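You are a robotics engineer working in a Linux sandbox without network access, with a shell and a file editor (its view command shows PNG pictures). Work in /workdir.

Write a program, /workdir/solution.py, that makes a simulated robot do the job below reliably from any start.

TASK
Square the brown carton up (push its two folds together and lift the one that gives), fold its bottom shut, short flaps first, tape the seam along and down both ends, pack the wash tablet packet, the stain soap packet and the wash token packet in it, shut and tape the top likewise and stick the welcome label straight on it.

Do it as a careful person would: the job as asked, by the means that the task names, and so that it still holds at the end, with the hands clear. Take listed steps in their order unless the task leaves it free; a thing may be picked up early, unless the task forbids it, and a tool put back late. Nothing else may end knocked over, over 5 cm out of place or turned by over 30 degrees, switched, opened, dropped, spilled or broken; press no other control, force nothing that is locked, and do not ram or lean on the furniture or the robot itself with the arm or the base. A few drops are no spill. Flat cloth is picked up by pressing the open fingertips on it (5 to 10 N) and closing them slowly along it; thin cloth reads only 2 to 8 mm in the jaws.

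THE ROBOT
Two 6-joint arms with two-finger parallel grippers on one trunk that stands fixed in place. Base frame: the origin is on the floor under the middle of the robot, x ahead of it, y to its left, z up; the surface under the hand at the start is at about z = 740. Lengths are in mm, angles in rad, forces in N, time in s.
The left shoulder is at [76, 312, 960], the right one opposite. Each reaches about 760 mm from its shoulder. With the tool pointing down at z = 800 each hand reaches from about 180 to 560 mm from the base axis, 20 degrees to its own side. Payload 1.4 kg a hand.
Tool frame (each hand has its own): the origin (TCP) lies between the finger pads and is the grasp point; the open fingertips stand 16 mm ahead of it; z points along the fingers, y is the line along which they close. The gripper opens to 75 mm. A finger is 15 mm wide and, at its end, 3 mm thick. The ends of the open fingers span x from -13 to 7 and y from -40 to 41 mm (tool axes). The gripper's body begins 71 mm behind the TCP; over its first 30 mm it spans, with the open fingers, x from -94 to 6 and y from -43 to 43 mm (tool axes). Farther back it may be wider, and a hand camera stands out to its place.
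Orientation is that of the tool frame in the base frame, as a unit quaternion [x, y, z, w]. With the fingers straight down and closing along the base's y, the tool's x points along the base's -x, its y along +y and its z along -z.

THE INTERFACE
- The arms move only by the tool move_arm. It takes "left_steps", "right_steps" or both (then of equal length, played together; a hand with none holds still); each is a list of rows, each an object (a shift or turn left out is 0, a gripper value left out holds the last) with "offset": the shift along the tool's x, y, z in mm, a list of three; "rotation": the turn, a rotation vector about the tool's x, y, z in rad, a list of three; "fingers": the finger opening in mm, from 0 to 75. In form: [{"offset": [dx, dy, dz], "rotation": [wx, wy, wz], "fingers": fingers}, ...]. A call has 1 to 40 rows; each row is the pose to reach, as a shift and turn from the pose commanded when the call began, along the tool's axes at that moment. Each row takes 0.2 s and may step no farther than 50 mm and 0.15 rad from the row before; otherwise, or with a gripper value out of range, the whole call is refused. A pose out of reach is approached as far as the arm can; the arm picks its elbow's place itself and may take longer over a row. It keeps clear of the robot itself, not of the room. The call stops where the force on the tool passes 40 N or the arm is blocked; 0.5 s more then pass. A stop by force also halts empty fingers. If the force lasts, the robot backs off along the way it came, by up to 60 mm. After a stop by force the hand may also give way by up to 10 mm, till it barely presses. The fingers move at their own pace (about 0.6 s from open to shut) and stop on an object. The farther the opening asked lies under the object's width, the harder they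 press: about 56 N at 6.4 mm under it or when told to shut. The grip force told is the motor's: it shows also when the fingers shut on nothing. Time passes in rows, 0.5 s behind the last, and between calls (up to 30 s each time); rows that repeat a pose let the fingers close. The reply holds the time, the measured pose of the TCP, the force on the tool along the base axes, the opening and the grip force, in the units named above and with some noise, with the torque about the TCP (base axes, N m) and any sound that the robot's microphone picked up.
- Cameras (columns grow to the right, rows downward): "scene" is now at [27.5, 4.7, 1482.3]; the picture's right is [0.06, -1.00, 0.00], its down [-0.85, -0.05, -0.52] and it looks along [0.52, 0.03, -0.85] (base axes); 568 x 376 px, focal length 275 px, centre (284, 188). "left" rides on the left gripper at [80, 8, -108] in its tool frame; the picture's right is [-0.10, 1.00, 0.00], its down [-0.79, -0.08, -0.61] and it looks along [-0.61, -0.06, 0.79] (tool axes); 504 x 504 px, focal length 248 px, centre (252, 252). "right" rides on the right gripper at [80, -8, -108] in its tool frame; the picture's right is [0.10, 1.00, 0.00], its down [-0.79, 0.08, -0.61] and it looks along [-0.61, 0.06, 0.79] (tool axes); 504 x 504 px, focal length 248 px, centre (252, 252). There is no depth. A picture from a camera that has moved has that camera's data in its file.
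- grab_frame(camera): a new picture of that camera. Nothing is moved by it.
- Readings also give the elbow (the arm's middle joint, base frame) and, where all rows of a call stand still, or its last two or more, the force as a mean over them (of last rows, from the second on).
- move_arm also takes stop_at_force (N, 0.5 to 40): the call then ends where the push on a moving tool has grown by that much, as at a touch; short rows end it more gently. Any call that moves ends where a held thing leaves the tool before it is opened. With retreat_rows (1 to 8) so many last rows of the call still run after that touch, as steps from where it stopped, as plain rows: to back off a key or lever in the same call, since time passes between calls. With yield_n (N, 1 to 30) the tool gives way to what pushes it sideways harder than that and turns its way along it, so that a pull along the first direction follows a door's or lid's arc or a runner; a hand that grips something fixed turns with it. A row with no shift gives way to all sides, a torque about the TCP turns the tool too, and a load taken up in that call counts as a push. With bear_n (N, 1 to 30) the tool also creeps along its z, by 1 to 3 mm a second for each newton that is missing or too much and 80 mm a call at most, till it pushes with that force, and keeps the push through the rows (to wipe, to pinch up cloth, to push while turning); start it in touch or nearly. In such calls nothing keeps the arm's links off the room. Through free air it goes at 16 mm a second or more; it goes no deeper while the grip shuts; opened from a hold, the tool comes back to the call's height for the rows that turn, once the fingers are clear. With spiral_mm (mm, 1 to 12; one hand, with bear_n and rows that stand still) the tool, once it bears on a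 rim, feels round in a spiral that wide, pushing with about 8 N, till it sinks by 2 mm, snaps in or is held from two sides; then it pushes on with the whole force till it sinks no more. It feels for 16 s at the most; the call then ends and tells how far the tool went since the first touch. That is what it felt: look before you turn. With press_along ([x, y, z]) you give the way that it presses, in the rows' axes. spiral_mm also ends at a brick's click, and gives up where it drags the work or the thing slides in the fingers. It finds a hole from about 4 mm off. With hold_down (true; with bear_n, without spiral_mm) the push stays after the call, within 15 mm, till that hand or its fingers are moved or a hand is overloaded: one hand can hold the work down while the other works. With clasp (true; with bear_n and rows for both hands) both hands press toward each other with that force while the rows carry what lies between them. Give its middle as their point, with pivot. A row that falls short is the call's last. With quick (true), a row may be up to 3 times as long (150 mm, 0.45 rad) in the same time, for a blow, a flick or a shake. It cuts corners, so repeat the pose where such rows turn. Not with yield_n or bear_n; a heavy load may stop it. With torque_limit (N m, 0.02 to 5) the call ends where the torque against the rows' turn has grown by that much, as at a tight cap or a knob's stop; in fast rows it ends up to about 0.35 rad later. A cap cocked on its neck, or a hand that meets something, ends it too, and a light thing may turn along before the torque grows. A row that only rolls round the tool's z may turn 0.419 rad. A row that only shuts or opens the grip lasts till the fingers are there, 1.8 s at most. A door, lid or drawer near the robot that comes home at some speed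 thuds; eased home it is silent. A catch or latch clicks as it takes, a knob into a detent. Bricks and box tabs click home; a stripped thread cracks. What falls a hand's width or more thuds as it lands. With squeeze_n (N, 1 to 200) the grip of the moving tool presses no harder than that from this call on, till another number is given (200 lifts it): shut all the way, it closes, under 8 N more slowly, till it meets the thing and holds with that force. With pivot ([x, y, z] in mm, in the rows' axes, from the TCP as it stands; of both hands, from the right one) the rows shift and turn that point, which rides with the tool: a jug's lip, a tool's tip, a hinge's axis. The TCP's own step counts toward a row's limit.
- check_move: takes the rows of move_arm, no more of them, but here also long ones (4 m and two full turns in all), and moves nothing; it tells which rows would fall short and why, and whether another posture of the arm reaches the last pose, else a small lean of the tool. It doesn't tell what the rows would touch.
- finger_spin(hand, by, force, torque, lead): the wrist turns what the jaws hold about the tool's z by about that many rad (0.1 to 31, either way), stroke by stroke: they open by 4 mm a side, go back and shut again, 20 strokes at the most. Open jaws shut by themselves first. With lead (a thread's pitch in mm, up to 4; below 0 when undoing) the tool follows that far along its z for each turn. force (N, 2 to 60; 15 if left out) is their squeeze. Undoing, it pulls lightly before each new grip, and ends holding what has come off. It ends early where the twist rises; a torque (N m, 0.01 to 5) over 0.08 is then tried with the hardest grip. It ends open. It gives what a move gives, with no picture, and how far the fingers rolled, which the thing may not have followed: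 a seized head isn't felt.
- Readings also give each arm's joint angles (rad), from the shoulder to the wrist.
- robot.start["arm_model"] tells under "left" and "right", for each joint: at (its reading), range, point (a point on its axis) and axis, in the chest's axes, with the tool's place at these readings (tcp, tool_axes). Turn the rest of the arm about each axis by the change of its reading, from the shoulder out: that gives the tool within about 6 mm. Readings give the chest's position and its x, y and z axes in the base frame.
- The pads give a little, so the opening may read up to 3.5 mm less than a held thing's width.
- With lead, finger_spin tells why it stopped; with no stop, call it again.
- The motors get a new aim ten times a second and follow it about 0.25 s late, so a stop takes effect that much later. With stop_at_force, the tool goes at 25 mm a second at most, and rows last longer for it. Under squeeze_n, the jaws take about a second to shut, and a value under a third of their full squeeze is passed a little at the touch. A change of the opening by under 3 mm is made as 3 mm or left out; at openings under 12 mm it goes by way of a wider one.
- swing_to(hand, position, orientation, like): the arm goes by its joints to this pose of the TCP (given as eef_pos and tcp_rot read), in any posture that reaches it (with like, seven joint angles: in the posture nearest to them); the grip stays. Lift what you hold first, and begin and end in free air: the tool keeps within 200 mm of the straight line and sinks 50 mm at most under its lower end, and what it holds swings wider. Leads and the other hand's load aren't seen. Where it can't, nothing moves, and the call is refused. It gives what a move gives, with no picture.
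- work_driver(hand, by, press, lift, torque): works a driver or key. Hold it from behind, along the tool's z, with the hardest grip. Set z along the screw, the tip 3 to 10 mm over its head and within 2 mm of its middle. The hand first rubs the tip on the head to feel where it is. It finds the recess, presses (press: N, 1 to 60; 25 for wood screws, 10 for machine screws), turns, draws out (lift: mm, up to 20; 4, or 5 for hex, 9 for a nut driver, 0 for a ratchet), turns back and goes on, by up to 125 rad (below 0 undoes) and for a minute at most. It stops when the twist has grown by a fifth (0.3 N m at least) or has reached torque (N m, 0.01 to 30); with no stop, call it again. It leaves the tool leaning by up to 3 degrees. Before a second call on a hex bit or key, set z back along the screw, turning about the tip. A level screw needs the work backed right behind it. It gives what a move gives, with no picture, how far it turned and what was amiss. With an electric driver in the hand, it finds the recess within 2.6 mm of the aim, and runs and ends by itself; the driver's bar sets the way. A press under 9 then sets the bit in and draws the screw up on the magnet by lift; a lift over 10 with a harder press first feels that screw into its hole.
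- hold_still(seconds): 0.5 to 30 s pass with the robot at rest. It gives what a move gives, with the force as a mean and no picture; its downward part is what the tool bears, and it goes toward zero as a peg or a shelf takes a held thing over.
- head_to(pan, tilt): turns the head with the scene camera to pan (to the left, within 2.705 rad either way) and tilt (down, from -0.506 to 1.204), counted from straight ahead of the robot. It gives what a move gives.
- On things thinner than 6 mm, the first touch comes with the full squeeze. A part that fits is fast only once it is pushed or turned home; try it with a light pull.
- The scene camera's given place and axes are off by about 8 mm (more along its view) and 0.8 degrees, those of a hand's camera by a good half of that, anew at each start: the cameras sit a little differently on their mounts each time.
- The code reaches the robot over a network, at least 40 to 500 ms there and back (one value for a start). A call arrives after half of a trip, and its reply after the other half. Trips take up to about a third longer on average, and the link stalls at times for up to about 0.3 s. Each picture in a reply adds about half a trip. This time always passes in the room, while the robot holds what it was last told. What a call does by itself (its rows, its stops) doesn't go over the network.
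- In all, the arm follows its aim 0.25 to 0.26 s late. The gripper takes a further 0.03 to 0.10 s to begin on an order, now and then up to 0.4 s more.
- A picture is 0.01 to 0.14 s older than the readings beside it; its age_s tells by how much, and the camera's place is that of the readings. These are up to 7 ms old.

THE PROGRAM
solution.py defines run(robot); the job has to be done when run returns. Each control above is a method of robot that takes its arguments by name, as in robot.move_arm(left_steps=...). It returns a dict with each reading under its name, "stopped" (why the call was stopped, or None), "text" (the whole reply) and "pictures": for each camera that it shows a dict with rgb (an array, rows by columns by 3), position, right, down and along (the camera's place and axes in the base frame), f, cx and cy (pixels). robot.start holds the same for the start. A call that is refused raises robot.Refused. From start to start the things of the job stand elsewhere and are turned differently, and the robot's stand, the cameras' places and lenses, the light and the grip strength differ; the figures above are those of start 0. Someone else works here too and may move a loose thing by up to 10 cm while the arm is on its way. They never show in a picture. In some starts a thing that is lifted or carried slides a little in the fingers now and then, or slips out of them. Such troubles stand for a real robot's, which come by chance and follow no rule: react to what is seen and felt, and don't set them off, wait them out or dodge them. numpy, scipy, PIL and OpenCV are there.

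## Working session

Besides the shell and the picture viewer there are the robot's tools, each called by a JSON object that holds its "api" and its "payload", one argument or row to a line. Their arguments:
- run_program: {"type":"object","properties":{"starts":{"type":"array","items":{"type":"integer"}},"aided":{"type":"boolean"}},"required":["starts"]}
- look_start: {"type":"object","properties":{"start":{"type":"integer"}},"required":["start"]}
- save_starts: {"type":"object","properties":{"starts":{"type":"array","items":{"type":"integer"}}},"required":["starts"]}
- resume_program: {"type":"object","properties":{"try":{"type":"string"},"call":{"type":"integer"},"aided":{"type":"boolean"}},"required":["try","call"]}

Start 0 reads:
time: 0.0
left_eef_pos: [251.6, 477.4, 1022.2]
left_tcp_rot: [-0.001, 1.0, 0.008, 0.001]
left_ft_force: [-0.4, -0.3, -0.4]
left_torque: [0.02, -0.01, 0.01]
left_width: 74.9
left_finger_force: 0.0
left_joint angles: [-0.639, 0.089, 0.0, 1.564, 1.478, 1.583, -0.637]
left_elbow: [95.0, 326.0, 1223.0]
right_eef_pos: [260.1, -86.1, 993.5]
right_tcp_rot: [0.0, 1.0, 0.001, 0.003]
right_ft_force: [0.0, -1.2, 0.0]
right_torque: [-0.03, 0.0, -0.01]
right_width: 74.9
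right_finger_force: 0.0
right_joint angles: [0.721, 0.197, 0.0, 1.553, 1.386, 1.574, 0.721]
right_elbow: [114.0, -252.9, 1219.0]
chest position: [-0.0, -0.2, 959.9]
chest axes: [[1.0, 0.0, 0.0], [0.0, 1.0, 0.0], [0.0, 0.0, 1.0]]
head pan, tilt: [0.063, 1.023]
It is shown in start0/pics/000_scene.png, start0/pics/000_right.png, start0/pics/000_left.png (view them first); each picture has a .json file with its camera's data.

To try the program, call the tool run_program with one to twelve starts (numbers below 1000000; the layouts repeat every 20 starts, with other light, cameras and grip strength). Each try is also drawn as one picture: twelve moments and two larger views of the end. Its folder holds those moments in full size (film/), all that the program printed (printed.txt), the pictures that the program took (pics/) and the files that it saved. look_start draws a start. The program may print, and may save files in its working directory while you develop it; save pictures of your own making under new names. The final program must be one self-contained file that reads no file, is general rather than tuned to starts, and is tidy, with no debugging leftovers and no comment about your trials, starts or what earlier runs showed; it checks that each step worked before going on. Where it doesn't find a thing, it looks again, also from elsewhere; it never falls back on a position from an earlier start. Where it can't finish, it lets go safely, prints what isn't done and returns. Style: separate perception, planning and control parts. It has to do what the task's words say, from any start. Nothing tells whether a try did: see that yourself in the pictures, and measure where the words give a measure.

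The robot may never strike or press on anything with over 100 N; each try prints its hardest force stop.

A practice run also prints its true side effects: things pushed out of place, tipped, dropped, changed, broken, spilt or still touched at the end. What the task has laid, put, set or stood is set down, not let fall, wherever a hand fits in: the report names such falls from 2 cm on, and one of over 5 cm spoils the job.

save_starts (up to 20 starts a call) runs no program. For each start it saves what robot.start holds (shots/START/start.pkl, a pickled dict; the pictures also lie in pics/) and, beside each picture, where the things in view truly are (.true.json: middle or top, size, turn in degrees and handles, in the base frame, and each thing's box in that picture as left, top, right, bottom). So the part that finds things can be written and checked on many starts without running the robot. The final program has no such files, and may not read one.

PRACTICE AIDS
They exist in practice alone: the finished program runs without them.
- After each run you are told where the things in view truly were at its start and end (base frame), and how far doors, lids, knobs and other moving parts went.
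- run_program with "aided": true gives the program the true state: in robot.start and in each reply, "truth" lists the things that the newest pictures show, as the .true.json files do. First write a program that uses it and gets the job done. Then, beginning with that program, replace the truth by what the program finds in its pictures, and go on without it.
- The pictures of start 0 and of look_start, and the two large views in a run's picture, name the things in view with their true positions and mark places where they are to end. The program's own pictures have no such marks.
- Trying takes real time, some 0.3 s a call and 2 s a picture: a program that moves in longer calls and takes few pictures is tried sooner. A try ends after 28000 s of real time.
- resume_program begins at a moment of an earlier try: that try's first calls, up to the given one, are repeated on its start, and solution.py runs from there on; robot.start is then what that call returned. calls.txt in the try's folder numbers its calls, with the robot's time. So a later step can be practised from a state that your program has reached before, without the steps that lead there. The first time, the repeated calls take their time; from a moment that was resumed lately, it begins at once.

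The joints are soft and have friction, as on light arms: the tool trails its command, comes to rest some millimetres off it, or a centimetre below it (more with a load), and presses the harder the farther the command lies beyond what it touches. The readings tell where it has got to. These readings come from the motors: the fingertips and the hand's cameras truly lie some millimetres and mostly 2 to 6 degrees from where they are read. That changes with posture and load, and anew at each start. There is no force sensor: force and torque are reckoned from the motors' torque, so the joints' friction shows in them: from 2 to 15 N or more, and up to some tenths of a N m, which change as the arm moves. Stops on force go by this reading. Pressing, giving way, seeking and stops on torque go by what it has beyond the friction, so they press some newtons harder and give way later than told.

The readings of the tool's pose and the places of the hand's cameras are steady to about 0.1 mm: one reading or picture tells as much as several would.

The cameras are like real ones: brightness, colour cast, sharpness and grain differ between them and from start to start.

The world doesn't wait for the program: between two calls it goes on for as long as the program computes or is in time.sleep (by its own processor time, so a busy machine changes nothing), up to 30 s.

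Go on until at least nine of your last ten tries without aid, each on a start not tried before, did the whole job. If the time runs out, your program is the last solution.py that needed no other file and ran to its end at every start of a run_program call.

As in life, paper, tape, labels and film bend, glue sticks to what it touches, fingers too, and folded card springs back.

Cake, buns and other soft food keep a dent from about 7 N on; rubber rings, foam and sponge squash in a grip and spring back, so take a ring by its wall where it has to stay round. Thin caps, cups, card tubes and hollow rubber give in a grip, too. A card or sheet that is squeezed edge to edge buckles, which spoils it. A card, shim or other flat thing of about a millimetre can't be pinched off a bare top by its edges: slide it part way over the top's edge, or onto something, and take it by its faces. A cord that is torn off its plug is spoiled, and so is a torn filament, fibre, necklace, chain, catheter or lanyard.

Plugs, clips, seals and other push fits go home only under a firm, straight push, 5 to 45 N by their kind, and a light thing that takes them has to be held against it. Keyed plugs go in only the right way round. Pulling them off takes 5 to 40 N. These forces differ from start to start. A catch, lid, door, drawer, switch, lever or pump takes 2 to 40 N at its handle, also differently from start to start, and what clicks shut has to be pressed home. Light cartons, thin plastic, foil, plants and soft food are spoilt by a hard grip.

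```bash
cd /workdir; ls -laR . | head -50; cat start0/pics/*.json; nproc; free -g; python3 --version
```

```text
.:
total 16
drwxr-xr-x  4 agent agent 4096 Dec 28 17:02 .
drwxr-xr-x 22 root  root  4096 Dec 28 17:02 ..
drwxr-xr-x  2 agent agent 4096 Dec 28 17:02 pics
drwxr-xr-x  3 agent agent 4096 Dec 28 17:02 start0

./pics:
total 8
drwxr-xr-x 2 agent agent 4096 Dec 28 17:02 .
drwxr-xr-x 4 agent agent 4096 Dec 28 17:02 ..

./start0:
total 12
drwxr-xr-x 3 agent agent 4096 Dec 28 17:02 .
drwxr-xr-x 4 agent agent 4096 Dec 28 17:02 ..
drwxr-xr-x 2 agent agent 4096 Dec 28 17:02 pics

./start0/pics:
total 1052
drwxr-xr-x 2 agent agent   4096 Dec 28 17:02 .
drwxr-xr-x 3 agent agent   4096 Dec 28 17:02 ..
-rw-r--r-- 1 agent agent    195 Jan  1  1970 000_left.json
-rw-r--r-- 1 agent agent 376131 Jan  1  1970 000_left.png
-rw-r--r-- 1 agent agent    194 Jan  1  1970 000_right.json
-rw-r--r-- 1 agent agent 312004 Jan  1  1970 000_right.png
-rw-r--r-- 1 agent agent    192 Jan  1  1970 000_scene.json
-rw-r--r-- 1 agent agent 360497 Jan  1  1970 000_scene.png
{"position": [170.4, 482.0, 1129.1], "right": [0.0948, 0.9954, 0.0175], "down": [0.7867, -0.0856, 0.6114], "along": [0.61, -0.0441, -0.7911], "f": 248.2, "cx": 252.0, "cy": 252.0, "age_s": 0.022}{"position": [177.7, -94.5, 1100.7], "right": [-0.0986, 0.9952, 0.0035], "down": [0.7833, 0.0755, 0.617], "along": [0.6137, 0.0636, -0.787], "f": 248.2, "cx": 252.0, "cy": 252.0, "age_s": 0.042}{"position": [27.5, 4.7, 1482.3], "right": [0.0635, -0.998, 0.0], "down": [-0.8517, -0.0542, -0.5212], "along": [0.5201, 0.0331, -0.8534], "f": 274.7, "cx": 284.0, "cy": 188.0, "age_s": 0.039}2
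               total        used        free      shared  buff/cache   available
Mem:               3           0           3           0           0           3
Swap:              0           0           0
Python 3.13.15
```

View /workdir/start0/pics/000_scene.png

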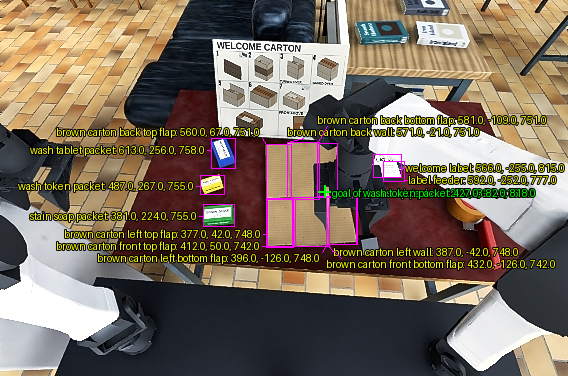

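View /workdir/start0/pics/000_right.png

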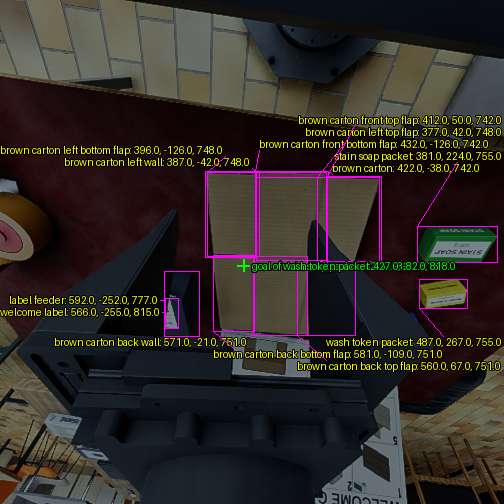

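View /workdir/start0/pics/000_left.png

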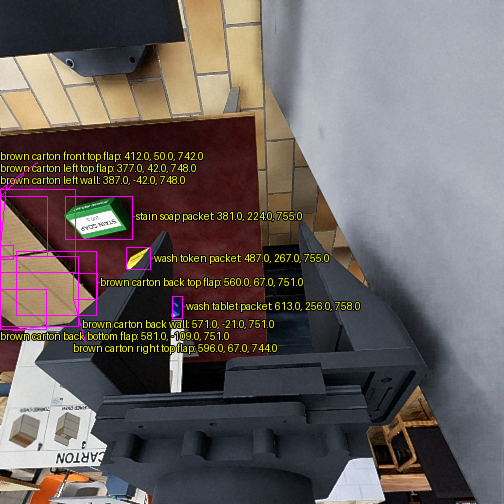

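{"api": "save_starts", "payload": {
  "starts": [0,1,2,3,4,5,6,7,8,9,10,11,12,13,14,15,16,17,18,19]
}}

```text
shots/0: start.pkl, pics/000_scene.true.json, pics/000_right.true.json, pics/000_left.true.json
shots/1: start.pkl, pics/000_scene.true.json, pics/000_right.true.json, pics/000_left.true.json
shots/2: start.pkl, pics/000_scene.true.json, pics/000_right.true.json, pics/000_left.true.json
shots/3: start.pkl, pics/000_scene.true.json, pics/000_right.true.json, pics/000_left.true.json
shots/4: start.pkl, pics/000_scene.true.json, pics/000_right.true.json, pics/000_left.true.json
shots/5: start.pkl, pics/000_scene.true.json, pics/000_right.true.json, pics/000_left.true.json
shots/6: start.pkl, pics/000_scene.true.json, pics/000_right.true.json, pics/000_left.true.json
shots/7: start.pkl, pics/000_scene.true.json, pics/000_right.true.json, pics/000_left.true.json
shots/8: start.pkl, pics/000_scene.true.json, pics/000_right.true.json, pics/000_left.true.json
shots/9: start.pkl, pics/000_scene.true.json, pics/000_right.true.json, pics/000_left.true.json
shots/10: start.pkl, pics/000_scene.true.json, pics/000_right.true.json, pics/000_left.true.json
shots/11: start.pkl, pics/000_scene.true.json, pics/000_right.true.json, pics/000_left.true.json
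shots/12: start.pkl, pics/000_scene.true.json, pics/000_right.true.json, pics/000_left.true.json
shots/13: start.pkl, pics/000_scene.true.json, pics/000_right.true.json, pics/000_left.true.json
shots/14: start.pkl, pics/000_scene.true.json, pics/000_right.true.json, pics/000_left.true.json
shots/15: start.pkl, pics/000_scene.true.json, pics/000_right.true.json, pics/000_left.true.json
shots/16: start.pkl, pics/000_scene.true.json, pics/000_right.true.json, pics/000_left.true.json
shots/17: start.pkl, pics/000_scene.true.json, pics/000_right.true.json, pics/000_left.true.json
shots/18: start.pkl, pics/000_scene.true.json, pics/000_right.true.json, pics/000_left.true.json
shots/19: start.pkl, pics/000_scene.true.json, pics/000_right.true.json, pics/000_left.true.json
```

{"api": "look_start", "payload": {
  "start": 1
}}

```text
time: 0.0
left_eef_pos: [375.5, 269.1, 954.8]
left_tcp_rot: [-0.001, 1.0, -0.003, -0.002]
left_ft_force: [-0.2, 0.7, 0.1]
left_torque: [-0.01, 0.0, 0.0]
left_width: 75.1
left_finger_force: 0.1
left_joint angles: [0.084, 0.349, 0.0, 1.515, 1.283, 1.566, 0.084]
left_elbow: [169.9, 291.1, 1207.9]
right_eef_pos: [269.2, -49.0, 955.5]
right_tcp_rot: [-0.002, 1.0, 0.002, 0.003]
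right_ft_force: [0.3, -0.3, 0.2]
right_torque: [0.01, -0.01, 0.01]
right_width: 75.1
right_finger_force: 0.0
right_joint angles: [0.782, 0.321, 0.0, 1.546, 1.267, 1.573, 0.78]
right_elbow: [133.0, -226.9, 1210.9]
chest position: [-0.0, -0.0, 960.0]
chest axes: [[1.0, 0.0, 0.0], [0.0, 1.0, 0.0], [0.0, 0.0, 1.0]]
head pan, tilt: [0.045, 1.065]
pictures: runs/002_start1/pics/000_scene.png, runs/002_start1/pics/000_right.png, runs/002_start1/pics/000_left.png
```

```bash
cd /workdir; ls shots/0 shots/0/pics; cat shots/0/pics/000_scene.true.json; echo; python3 -c "
import pickle
d=pickle.load(open('shots/0/start.pkl','rb'))
for k,v in d.items():
    if k=='pictures':
        for kk,vv in v.items(): print(kk,{a:(b if a!='rgb' else b.shape) for a,b in vv.items()})
    else: print(k,':',v)
"; pip list 2>/dev/null
```

```text
shots/0:
pics
start.pkl

shots/0/pics:
000_left.json
000_left.png
000_left.true.json
000_right.json
000_right.png
000_right.true.json
000_scene.json
000_scene.png
000_scene.true.json
{"time_s": 0.0, "things": [{"name": "brown carton", "centre": [422.0, -38.0, 742.0], "size": [220.0, 101.0, 4.0], "yaw": 7.0, "tilt": 0, "foot_top_z": [740.0, 743.0]}, {"name": "wash tablet packet", "centre": [613.0, 256.0, 758.0], "size": [88.0, 54.0, 36.0], "yaw": -152.0, "tilt": 0, "foot_top_z": [740.0, 776.0], "box": [211, 138, 235, 168]}, {"name": "brown carton inside", "top": [427.0, -82.0, 818.0], "size": [208.0, 138.0], "yaw": 7.0}, {"name": "stain soap packet", "centre": [381.0, 224.0, 755.0], "size": [84.0, 50.0, 30.0], "yaw": -80.0, "tilt": 0, "foot_top_z": [740.0, 770.0], "box": [203, 204, 234, 226]}, {"name": "wash token packet", "centre": [487.0, 267.0, 755.0], "size": [62.0, 34.0, 30.0], "yaw": -64.0, "tilt": 0, "foot_top_z": [740.0, 770.0], "box": [200, 175, 224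, 194]}, {"name": "welcome label", "centre": [566.0, -255.0, 815.0], "size": [76.0, 114.0, 0.0], "yaw": -84.0, "tilt": 0, "foot_top_z": [814.0, 816.0], "box": [373, 154, 401, 177]}, {"name": "brown carton left wall", "centre": [387.0, -42.0, 748.0], "moves": "turns", "axis": [0.11, -0.99, 0.0], "pivot": [461.0, -34.0, 749.0], "now": 2.0, "shut_open": [90.0, 0.0], "box": [292, 197, 329, 246]}, {"name": "brown carton left bottom flap", "centre": [396.0, -126.0, 748.0], "handles": [[424.0, -153.0, 749.0]], "moves": "turns", "axis": [0.99, 0.11, 0.03], "pivot": [392.0, -89.0, 748.0], "now": 0.0, "shut_open": [90.0, 0.0], "box": [326, 197, 356, 244]}, {"name": "brown carton front bottom flap", "centre": [432.0, -126.0, 742.0], "handles": [[400.0, -160.0, 742.0]], "moves": "turns", "axis": [-0.99, -0.11, 0.0], "pivot": [427.0, -88.0, 742.0], "now": 0.0, "shut_open": [90.0, 0.0], "box": [326, 196, 357, 244]}, {"name": "brown carton left top flap", "centre": [377.0, 42.0, 748.0], "handles": [[374.0, 72.0, 748.0]], "moves": "turns", "axis": [-0.99, -0.11, -0.03], "pivot": [381.0, 4.0, 748.0], "now": 0.0, "shut_open": [90.0, 0.0], "box": [267, 199, 295, 246]}, {"name": "brown carton front top flap", "centre": [412.0, 50.0, 742.0], "handles": [[408.0, 80.0, 742.0]], "moves": "turns", "axis": [0.99, 0.11, 0.0], "pivot": [416.0, 12.0, 742.0], "now": 0.0, "shut_open": [90.0, 0.0], "box": [266, 198, 293, 247]}, {"name": "brown carton back wall", "centre": [571.0, -21.0, 751.0], "moves": "turns", "axis": [0.11, -0.99, 0.0], "pivot": [680.0, -9.0, 749.0], "now": 178.0, "shut_open": [90.0, 0.0], "box": [287, 142, 319, 199]}, {"name": "brown carton back bottom flap", "centre": [581.0, -109.0, 751.0], "handles": [[619.0, -135.0, 751.0]], "moves": "turns", "axis": [0.99, 0.11, 0.0], "pivot":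 [576.0, -71.0, 751.0], "now": 0.0, "shut_open": [90.0, 0.0], "box": [317, 143, 337, 196]}, {"name": "brown carton back top flap", "centre": [560.0, 67.0, 751.0], "handles": [[557.0, 97.0, 751.0]], "moves": "turns", "axis": [-0.99, -0.11, 0.0], "pivot": [565.0, 29.0, 751.0], "now": 0.0, "shut_open": [90.0, 0.0], "box": [266, 144, 291, 199]}, {"name": "label feeder", "centre": [592.0, -252.0, 777.0], "size": [120.0, 118.0, 75.0], "yaw": -84.0, "tilt": 0, "foot_top_z": [740.0, 815.0], "box": [383, 161, 404, 181]}, {"name": "brown carton right top flap", "centre": [596.0, 67.0, 744.0], "handles": [[592.0, 97.0, 744.0]], "moves": "turns", "axis": [0.99, 0.11, 0.03], "pivot": [600.0, 29.0, 744.0], "now": -0.0, "shut_open": [90.0, 0.0]}]}
stopped : None
text : time: 0.0
left_eef_pos: [251.6, 477.4, 1022.2]
left_tcp_rot: [-0.001, 1.0, 0.008, 0.001]
left_ft_force: [-0.4, -0.3, -0.4]
left_torque: [0.02, -0.01, 0.01]
left_width: 74.9
left_finger_force: 0.0
left_joint angles: [-0.639, 0.089, 0.0, 1.564, 1.478, 1.583, -0.637]
left_elbow: [95.0, 326.0, 1223.0]
right_eef_pos: [260.1, -86.1, 993.5]
right_tcp_rot: [0.0, 1.0, 0.001, 0.003]
right_ft_force: [0.0, -1.2, 0.0]
right_torque: [-0.03, 0.0, -0.01]
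right_width: 74.9
right_finger_force: 0.0
right_joint angles: [0.721, 0.197, 0.0, 1.553, 1.386, 1.574, 0.721]
right_elbow: [114.0, -252.9, 1219.0]
chest position: [-0.0, -0.2, 959.9]
chest axes: [[1.0, 0.0, 0.0], [0.0, 1.0, 0.0], [0.0, 0.0, 1.0]]
head pan, tilt: [0.063, 1.023]
time : 0.0
left_eef_pos : [251.6, 477.4, 1022.2]
left_tcp_rot : [-0.001, 1.0, 0.008, 0.001]
left_ft_force : [-0.4, -0.3, -0.4]
left_torque : [0.02, -0.01, 0.01]
left_width : 74.9
left_finger_force : 0.0
left_joint angles : [-0.639, 0.089, 0.0, 1.564, 1.478, 1.583, -0.637]
left_elbow : [95.0, 326.0, 1223.0]
right_eef_pos : [260.1, -86.1, 993.5]
right_tcp_rot : [0.0, 1.0, 0.001, 0.003]
right_ft_force : [0.0, -1.2, 0.0]
right_torque : [-0.03, 0.0, -0.01]
right_width : 74.9
right_finger_force : 0.0
right_joint angles : [0.721, 0.197, 0.0, 1.553, 1.386, 1.574, 0.721]
right_elbow : [114.0, -252.9, 1219.0]
chest position : [-0.0, -0.2, 959.9]
chest axes : [[1.0, 0.0, 0.0], [0.0, 1.0, 0.0], [0.0, 0.0, 1.0]]
head pan, tilt : [0.063, 1.023]
scene {'position': array([  27.5,    4.7, 1482.3]), 'right': array([ 0.0635, -0.998 ,  0.    ]), 'down': array([-0.8517, -0.0542, -0.5212]), 'along': array([ 0.5201,  0.0331, -0.8534]), 'f': 274.7, 'cx': 284.0, 'cy': 188.0, 'age_s': 0.039, 'rgb': (376, 568, 3)}
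right {'position': array([ 177.7,  -94.5, 1100.7]), 'right': array([-0.0986,  0.9952,  0.0035]), 'down': array([0.7833, 0.0755, 0.617 ]), 'along': array([ 0.6137,  0.0636, -0.787 ]), 'f': 248.2, 'cx': 252.0, 'cy': 252.0, 'age_s': 0.042, 'rgb': (504, 504, 3)}
left {'position': array([ 170.4,  482. , 1129.1]), 'right': array([0.0948, 0.9954, 0.0175]), 'down': array([ 0.7867, -0.0856,  0.6114]), 'along': array([ 0.61  , -0.0441, -0.7911]), 'f': 248.2, 'cx': 252.0, 'cy': 252.0, 'age_s': 0.022, 'rgb': (504, 504, 3)}
arm_model : {'left': {'at': [-0.63931, 0.08919, 0.0, 1.56399, 1.47864, 1.58232, -0.6367], 'range': [[-2.58309, 3.01942], [-1.53589, 2.05949], [0.0, 0.0], [0.03491, 3.05433], [-1.53589, 1.53589], [0.03491, 3.10669], [-2.05949, 2.05949]], 'point': [[60.0, 300.0, -40.9], [76.1, 311.9, 0.0], [76.1, 311.9, 0.0], [94.9, 326.0, 262.9], [294.9, 474.6, 302.6], [327.1, 498.6, 228.9], [295.4, 475.6, 193.3]], 'axis': [[0.0, 0.0, -1.0], [-0.5967, 0.8025, 0.0], [0.0, 0.0, 0.0], [-0.5967, 0.8025, 0.0], [-0.5967, 0.8025, 0.0], [0.8025, 0.5966, 0.0096], [-0.0009, -0.0149, 0.9999]], 'slides': [False, False, False, False, False, False, False], 'tcp': [251.6, 477.4, 62.2], 'tool_axes': [[-1.0, -0.0026, -0.0009], [-0.0026, 0.9999, 0.0149], [0.0009, 0.0149, -0.9999]]}, 'right': {'at': [0.72152, 0.19687, 0.0, 1.55422, 1.38527, 1.57359, 0.72082], 'range': [[-2.58309, 3.01942], [-1.53589, 2.05949], [0.0, 0.0], [0.03491, 3.05433], [-1.53589, 1.53589], [0.03491, 3.10669], [-2.05949, 2.05949]], 'point': [[60.0, -300.0, -40.9], [75.0, -286.8, 0.0], [75.0, -286.8, 0.0], [113.8, -252.7, 258.9], [302.8, -86.4, 274.0], [332.8, -60.0, 200.2], [303.3, -86.1, 164.7]], 'axis': [[0.0, 0.0, 1.0], [-0.6605, 0.7508, 0.0], [0.0, 0.0, 0.0], [-0.6605, 0.7508, 0.0], [-0.6605, 0.7508, 0.0], [-0.7508, -0.6605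, -0.0053], [0.0058, 0.0014, -1.0]], 'slides': [False, False, False, False, False, False, False], 'tcp': [260.1, -85.9, 33.5], 'tool_axes': [[-1.0, -0.0007, -0.0058], [-0.0007, 1.0, 0.0014], [0.0058, 0.0014, -1.0]]}}
```

View /workdir/runs/002_start1/pics/000_scene.png

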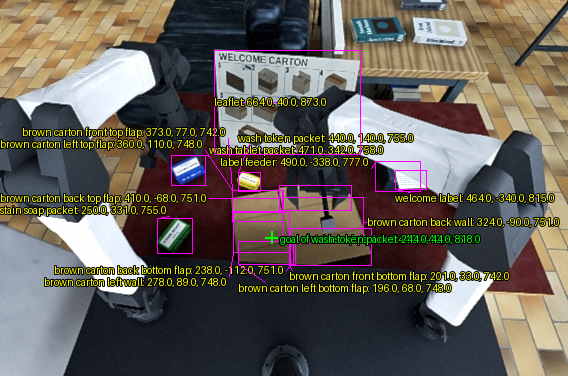

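```bash
cd /workdir; python3 -c "
import json,glob
for s in range(20):
    T={}
    for c in ['scene','left','right']:
        for t in json.load(open(f'shots/{s}/pics/000_{c}.true.json'))['things']:
            T[t['name']]=t
    print('---',s)
    for n,t in T.items():
        if 'moves' in t: 
            if 'wall' in n: print('   ',n,t['centre'],t['pivot'],t['now'])
            continue
        print('  ',n,t.get('centre',t.get('top')),t['size'],t['yaw'])
"
python3 -c "
from PIL import Image
for k in range(2):
  W=Image.new('RGB',(568*3,376*4))
  for i in range(10):
    s=k*10+i
    W.paste(Image.open(f'/workdir/shots/{s}/pics/000_scene.png'),((i%3)*568,(i//3)*376))
  W.save(f'/tmp/m{k}.png')
"
```

```text
--- 0
   brown carton [422.0, -38.0, 742.0] [220.0, 101.0, 4.0] 7.0
   wash tablet packet [613.0, 256.0, 758.0] [88.0, 54.0, 36.0] -152.0
   brown carton inside [427.0, -82.0, 818.0] [208.0, 138.0] 7.0
   stain soap packet [381.0, 224.0, 755.0] [84.0, 50.0, 30.0] -80.0
   wash token packet [487.0, 267.0, 755.0] [62.0, 34.0, 30.0] -64.0
   welcome label [566.0, -255.0, 815.0] [76.0, 114.0, 0.0] -84.0
    brown carton left wall [387.0, -42.0, 748.0] [461.0, -34.0, 749.0] 2.0
    brown carton back wall [571.0, -21.0, 751.0] [680.0, -9.0, 749.0] 178.0
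   label feeder [592.0, -252.0, 777.0] [120.0, 118.0, 75.0] -84.0
--- 1
   brown carton [287.0, 55.0, 742.0] [220.0, 101.0, 4.0] -76.0
   wash tablet packet [471.0, 342.0, 758.0] [88.0, 54.0, 36.0] 126.0
   brown carton inside [244.0, 44.0, 818.0] [208.0, 138.0] -76.0
   stain soap packet [250.0, 331.0, 755.0] [84.0, 50.0, 30.0] -26.0
   wash token packet [440.0, 140.0, 755.0] [62.0, 34.0, 30.0] 70.0
   welcome label [464.0, -340.0, 815.0] [76.0, 114.0, 0.0] -85.0
    brown carton back wall [324.0, -90.0, 751.0] [351.0, -197.0, 749.0] 178.0
    brown carton left wall [278.0, 89.0, 748.0] [297.0, 16.0, 749.0] 2.0
   leaflet [664.0, 40.0, 873.0] [420.0, 193.0, 265.0] -94.0
   label feeder [490.0, -338.0, 777.0] [120.0, 118.0, 75.0] -85.0
--- 2
   brown carton [334.0, 103.0, 742.0] [220.0, 101.0, 4.0] -88.0
   wash tablet packet [406.0, 318.0, 758.0] [88.0, 54.0, 36.0] 73.0
   brown carton inside [289.0, 102.0, 818.0] [208.0, 138.0] -88.0
   stain soap packet [351.0, 425.0, 755.0] [84.0, 50.0, 30.0] -156.0
   wash token packet [246.0, 266.0, 755.0] [62.0, 34.0, 30.0] -65.0
   welcome label [516.0, -228.0, 815.0] [76.0, 114.0, 0.0] -92.0
    brown carton back wall [338.0, -47.0, 751.0] [341.0, -157.0, 749.0] 178.0
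    brown carton left wall [333.0, 138.0, 748.0] [335.0, 63.0, 749.0] 2.0
   leaflet [645.0, 157.0, 873.0] [420.0, 193.0, 265.0] -80.0
   label feeder [542.0, -229.0, 777.0] [120.0, 118.0, 75.0] -92.0
--- 3
   brown carton [343.0, 122.0, 742.0] [220.0, 101.0, 4.0] -92.0
   wash tablet packet [589.0, 393.0, 758.0] [88.0, 54.0, 36.0] 78.0
   brown carton inside [298.0, 124.0, 818.0] [208.0, 138.0] -92.0
   stain soap packet [597.0, 152.0, 755.0] [84.0, 50.0, 30.0] -116.0
   wash token packet [431.0, 313.0, 755.0] [62.0, 34.0, 30.0] -158.0
   welcome label [426.0, -238.0, 815.0] [76.0, 114.0, 0.0] -89.0
   red tape gun [397.0, -412.0, 769.0] [307.0, 125.0, 58.0] -12.0
   label feeder [452.0, -238.0, 777.0] [120.0, 118.0, 75.0] -89.0
    brown carton right wall [337.0, -63.0, 744.0] [339.0, 12.0, 743.0] 2.0
    brown carton back wall [338.0, -28.0, 751.0] [335.0, -138.0, 749.0] 178.0
--- 4
   brown carton [322.0, -10.0, 742.0] [220.0, 101.0, 4.0] -108.0
   wash tablet packet [298.0, 231.0, 758.0] [88.0, 54.0, 36.0] -72.0
   brown carton inside [280.0, 4.0, 818.0] [208.0, 138.0] -108.0
   stain soap packet [359.0, 350.0, 755.0] [84.0, 50.0, 30.0] 21.0
   wash token packet [541.0, 126.0, 755.0] [62.0, 34.0, 30.0] -7.0
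   welcome label [517.0, -298.0, 815.0] [76.0, 114.0, 0.0] -104.0
    brown carton left wall [333.0, 23.0, 748.0] [310.0, -48.0, 749.0] 2.0
    brown carton back wall [276.0, -153.0, 751.0] [241.0, -257.0, 749.0] 178.0
   leaflet [711.0, 16.0, 873.0] [420.0, 193.0, 265.0] -89.0
   label feeder [542.0, -305.0, 777.0] [120.0, 118.0, 75.0] -104.0
--- 5
   brown carton [345.0, 70.0, 742.0] [220.0, 101.0, 4.0] -90.0
   wash tablet packet [429.0, 314.0, 758.0] [88.0, 54.0, 36.0] -83.0
   brown carton inside [300.0, 70.0, 818.0] [208.0, 138.0] -90.0
   stain soap packet [321.0, 269.0, 755.0] [84.0, 50.0, 30.0] 101.0
   wash token packet [545.0, 335.0, 755.0] [62.0, 34.0, 30.0] 8.0
   welcome label [440.0, -285.0, 815.0] [76.0, 114.0, 0.0] -90.0
    brown carton back wall [345.0, -80.0, 751.0] [345.0, -190.0, 749.0] 178.0
    brown carton left wall [345.0, 105.0, 748.0] [345.0, 30.0, 749.0] 2.0
   label feeder [466.0, -285.0, 777.0] [120.0, 118.0, 75.0] -90.0
   leaflet [684.0, 50.0, 873.0] [420.0, 193.0, 265.0] -90.0
--- 6
   brown carton [282.0, 65.0, 742.0] [220.0, 101.0, 4.0] -63.0
   wash tablet packet [458.0, 297.0, 758.0] [88.0, 54.0, 36.0] -94.0
   brown carton inside [242.0, 45.0, 818.0] [208.0, 138.0] -63.0
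   stain soap packet [273.0, 295.0, 755.0] [84.0, 50.0, 30.0] -131.0
   wash token packet [517.0, 146.0, 755.0] [62.0, 34.0, 30.0] -36.0
   welcome label [402.0, -262.0, 815.0] [76.0, 114.0, 0.0] -114.0
    brown carton back wall [349.0, -69.0, 751.0] [398.0, -167.0, 749.0] 178.0
    brown carton left wall [266.0, 97.0, 748.0] [300.0, 30.0, 749.0] 2.0
   label feeder [426.0, -272.0, 777.0] [120.0, 118.0, 75.0] -114.0
--- 7
   brown carton [390.0, 8.0, 742.0] [220.0, 101.0, 4.0] -74.0
   wash tablet packet [590.0, 48.0, 758.0] [88.0, 54.0, 36.0] -78.0
   brown carton inside [347.0, -4.0, 818.0] [208.0, 138.0] -74.0
   stain soap packet [366.0, 242.0, 755.0] [84.0, 50.0, 30.0] -95.0
   wash token packet [494.0, 202.0, 755.0] [62.0, 34.0, 30.0] 11.0
   welcome label [596.0, -309.0, 815.0] [76.0, 114.0, 0.0] -103.0
    brown carton back wall [431.0, -136.0, 751.0] [461.0, -242.0, 749.0] 178.0
    brown carton left wall [381.0, 42.0, 748.0] [401.0, -31.0, 749.0] 2.0
   label feeder [622.0, -315.0, 777.0] [120.0, 118.0, 75.0] -103.0
--- 8
   brown carton [476.0, 97.0, 742.0] [220.0, 101.0, 4.0] -90.0
   wash tablet packet [575.0, 414.0, 758.0] [88.0, 54.0, 36.0] -31.0
   brown carton inside [431.0, 97.0, 818.0] [208.0, 138.0] -90.0
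   stain soap packet [348.0, 355.0, 755.0] [84.0, 50.0, 30.0] 94.0
   wash token packet [683.0, 122.0, 755.0] [62.0, 34.0, 30.0] -36.0
   welcome label [590.0, -235.0, 815.0] [76.0, 114.0, 0.0] -90.0
    brown carton left wall [476.0, 132.0, 748.0] [476.0, 57.0, 749.0] 2.0
    brown carton back wall [476.0, -53.0, 751.0] [475.0, -163.0, 749.0] 178.0
--- 9
   brown carton [343.0, 38.0, 742.0] [220.0, 101.0, 4.0] -77.0
   wash tablet packet [454.0, 390.0, 758.0] [88.0, 54.0, 36.0] 51.0
   brown carton inside [299.0, 29.0, 818.0] [208.0, 138.0] -77.0
   stain soap packet [581.0, 218.0, 755.0] [84.0, 50.0, 30.0] -74.0
   wash token packet [429.0, 257.0, 755.0] [62.0, 34.0, 30.0] 173.0
   welcome label [575.0, -240.0, 815.0] [76.0, 114.0, 0.0] -100.0
    brown carton back wall [376.0, -108.0, 751.0] [400.0, -215.0, 749.0] 178.0
    brown carton left wall [335.0, 73.0, 748.0] [351.0, 0.0, 749.0] 2.0
   label feeder [601.0, -245.0, 777.0] [120.0, 118.0, 75.0] -100.0
--- 10
   wash tablet packet [522.0, 213.0, 758.0] [88.0, 54.0, 36.0] -114.0
   brown carton inside [450.0, -30.0, 818.0] [208.0, 138.0] -90.0
   stain soap packet [630.0, 168.0, 755.0] [84.0, 50.0, 30.0] 88.0
   wash token packet [678.0, 66.0, 755.0] [62.0, 34.0, 30.0] 59.0
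   welcome label [590.0, -385.0, 815.0] [76.0, 114.0, 0.0] -90.0
    brown carton back wall [495.0, -180.0, 751.0] [495.0, -290.0, 749.0] 178.0
    brown carton left wall [495.0, 5.0, 748.0] [495.0, -70.0, 749.0] 2.0
--- 11
   brown carton [404.0, 8.0, 742.0] [220.0, 101.0, 4.0] -83.0
   wash tablet packet [559.0, 221.0, 758.0] [88.0, 54.0, 36.0] -11.0
   brown carton inside [360.0, 2.0, 818.0] [208.0, 138.0] -83.0
   stain soap packet [412.0, 208.0, 755.0] [84.0, 50.0, 30.0] 120.0
   wash token packet [583.0, 114.0, 755.0] [62.0, 34.0, 30.0] -42.0
   welcome label [376.0, -319.0, 815.0] [76.0, 114.0, 0.0] -84.0
    brown carton back wall [423.0, -141.0, 751.0] [437.0, -250.0, 749.0] 178.0
   label feeder [402.0, -316.0, 777.0] [120.0, 118.0, 75.0] -84.0
    brown carton left wall [400.0, 42.0, 748.0] [409.0, -32.0, 749.0] 2.0
--- 12
   brown carton [425.0, 180.0, 742.0] [220.0, 101.0, 4.0] -101.0
   wash tablet packet [461.0, 400.0, 758.0] [88.0, 54.0, 36.0] -92.0
   brown carton inside [381.0, 189.0, 818.0] [208.0, 138.0] -101.0
   stain soap packet [345.0, 424.0, 755.0] [84.0, 50.0, 30.0] 143.0
   wash token packet [207.0, 299.0, 755.0] [62.0, 34.0, 30.0] 116.0
   welcome label [547.0, -224.0, 815.0] [76.0, 114.0, 0.0] -82.0
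    brown carton back wall [395.0, 33.0, 751.0] [373.0, -75.0, 749.0] 178.0
    brown carton left wall [432.0, 214.0, 748.0] [417.0, 141.0, 749.0] 2.0
   leaflet [676.0, 176.0, 873.0] [420.0, 193.0, 265.0] -105.0
--- 13
   wash tablet packet [501.0, 210.0, 758.0] [88.0, 54.0, 36.0] 169.0
   brown carton inside [412.0, 18.0, 818.0] [208.0, 138.0] -124.0
   stain soap packet [384.0, 290.0, 755.0] [84.0, 50.0, 30.0] 44.0
   wash token packet [620.0, 72.0, 755.0] [62.0, 34.0, 30.0] -12.0
   welcome label [617.0, -336.0, 815.0] [76.0, 114.0, 0.0] -84.0
    brown carton back wall [365.0, -131.0, 751.0] [303.0, -222.0, 749.0] 178.0
    brown carton left wall [469.0, 21.0, 748.0] [426.0, -41.0, 749.0] 2.0
--- 14
   brown carton [347.0, -61.0, 742.0] [220.0, 101.0, 4.0] -85.0
   wash tablet packet [373.0, 198.0, 758.0] [88.0, 54.0, 36.0] 111.0
   brown carton inside [303.0, -65.0, 818.0] [208.0, 138.0] -85.0
   stain soap packet [559.0, 298.0, 755.0] [84.0, 50.0, 30.0] -155.0
   wash token packet [264.0, 206.0, 755.0] [62.0, 34.0, 30.0] 177.0
   welcome label [557.0, -359.0, 815.0] [76.0, 114.0, 0.0] -92.0
    brown carton back wall [361.0, -210.0, 751.0] [372.0, -320.0, 749.0] 178.0
    brown carton left wall [344.0, -26.0, 748.0] [351.0, -101.0, 749.0] 2.0
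   label feeder [583.0, -360.0, 777.0] [120.0, 118.0, 75.0] -92.0
   leaflet [708.0, -3.0, 873.0] [420.0, 193.0, 265.0] -86.0
--- 15
   brown carton [445.0, -30.0, 742.0] [220.0, 101.0, 4.0] -90.0
   wash tablet packet [623.0, 130.0, 758.0] [88.0, 54.0, 36.0] -13.0
   brown carton inside [400.0, -30.0, 818.0] [208.0, 138.0] -90.0
   stain soap packet [616.0, 258.0, 755.0] [84.0, 50.0, 30.0] 124.0
   wash token packet [633.0, 38.0, 755.0] [62.0, 34.0, 30.0] -83.0
   welcome label [540.0, -385.0, 815.0] [76.0, 114.0, 0.0] -90.0
    brown carton back wall [445.0, -180.0, 751.0] [445.0, -290.0, 749.0] 178.0
    brown carton left wall [445.0, 5.0, 748.0] [445.0, -70.0, 749.0] 2.0
   label feeder [566.0, -385.0, 777.0] [120.0, 118.0, 75.0] -90.0
--- 16
   brown carton [388.0, 18.0, 742.0] [220.0, 101.0, 4.0] -75.0
   wash tablet packet [428.0, 343.0, 758.0] [88.0, 54.0, 36.0] -33.0
   brown carton inside [345.0, 6.0, 818.0] [208.0, 138.0] -75.0
   stain soap packet [345.0, 197.0, 755.0] [84.0, 50.0, 30.0] 173.0
   wash token packet [576.0, 198.0, 755.0] [62.0, 34.0, 30.0] -89.0
   welcome label [452.0, -306.0, 815.0] [76.0, 114.0, 0.0] -97.0
    brown carton back wall [427.0, -127.0, 751.0] [456.0, -233.0, 749.0] 178.0
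    brown carton left wall [379.0, 52.0, 748.0] [398.0, -21.0, 749.0] 2.0
   label feeder [478.0, -309.0, 777.0] [120.0, 118.0, 75.0] -97.0
--- 17
   brown carton [419.0, 190.0, 742.0] [220.0, 101.0, 4.0] -68.0
   wash tablet packet [661.0, 489.0, 758.0] [88.0, 54.0, 36.0] -91.0
   brown carton inside [378.0, 173.0, 818.0] [208.0, 138.0] -68.0
   stain soap packet [718.0, 378.0, 755.0] [84.0, 50.0, 30.0] 92.0
   wash token packet [619.0, 268.0, 755.0] [62.0, 34.0, 30.0] 148.0
   welcome label [607.0, -177.0, 815.0] [76.0, 114.0, 0.0] -66.0
    brown carton left wall [406.0, 223.0, 748.0] [434.0, 153.0, 749.0] 2.0
    brown carton back wall [476.0, 51.0, 751.0] [518.0, -50.0, 749.0] 178.0
   label feeder [631.0, -167.0, 777.0] [120.0, 118.0, 75.0] -66.0
--- 18
   brown carton [416.0, 54.0, 742.0] [220.0, 101.0, 4.0] -64.0
   wash tablet packet [472.0, 404.0, 758.0] [88.0, 54.0, 36.0] 29.0
   brown carton inside [376.0, 35.0, 818.0] [208.0, 138.0] -64.0
   stain soap packet [348.0, 387.0, 755.0] [84.0, 50.0, 30.0] -90.0
   wash token packet [355.0, 242.0, 755.0] [62.0, 34.0, 30.0] 94.0
   welcome label [584.0, -263.0, 815.0] [76.0, 114.0, 0.0] -73.0
    brown carton left wall [401.0, 86.0, 748.0] [434.0, 18.0, 749.0] 2.0
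    brown carton back wall [481.0, -81.0, 751.0] [529.0, -180.0, 749.0] 178.0
--- 19
   brown carton [286.0, 103.0, 742.0] [220.0, 101.0, 4.0] -73.0
   wash tablet packet [508.0, 314.0, 758.0] [88.0, 54.0, 36.0] -95.0
   brown carton inside [243.0, 90.0, 818.0] [208.0, 138.0] -73.0
   stain soap packet [339.0, 452.0, 755.0] [84.0, 50.0, 30.0] 150.0
   wash token packet [400.0, 327.0, 755.0] [62.0, 34.0, 30.0] -4.0
   welcome label [490.0, -211.0, 815.0] [76.0, 114.0, 0.0] -100.0
    brown carton back wall [330.0, -40.0, 751.0] [363.0, -145.0, 749.0] 178.0
    brown carton left wall [276.0, 137.0, 748.0] [298.0, 65.0, 749.0] 2.0
   label feeder [515.0, -216.0, 777.0] [120.0, 118.0, 75.0] -100.0
   leaflet [684.0, 102.0, 873.0] [420.0, 193.0, 265.0] -88.0
```

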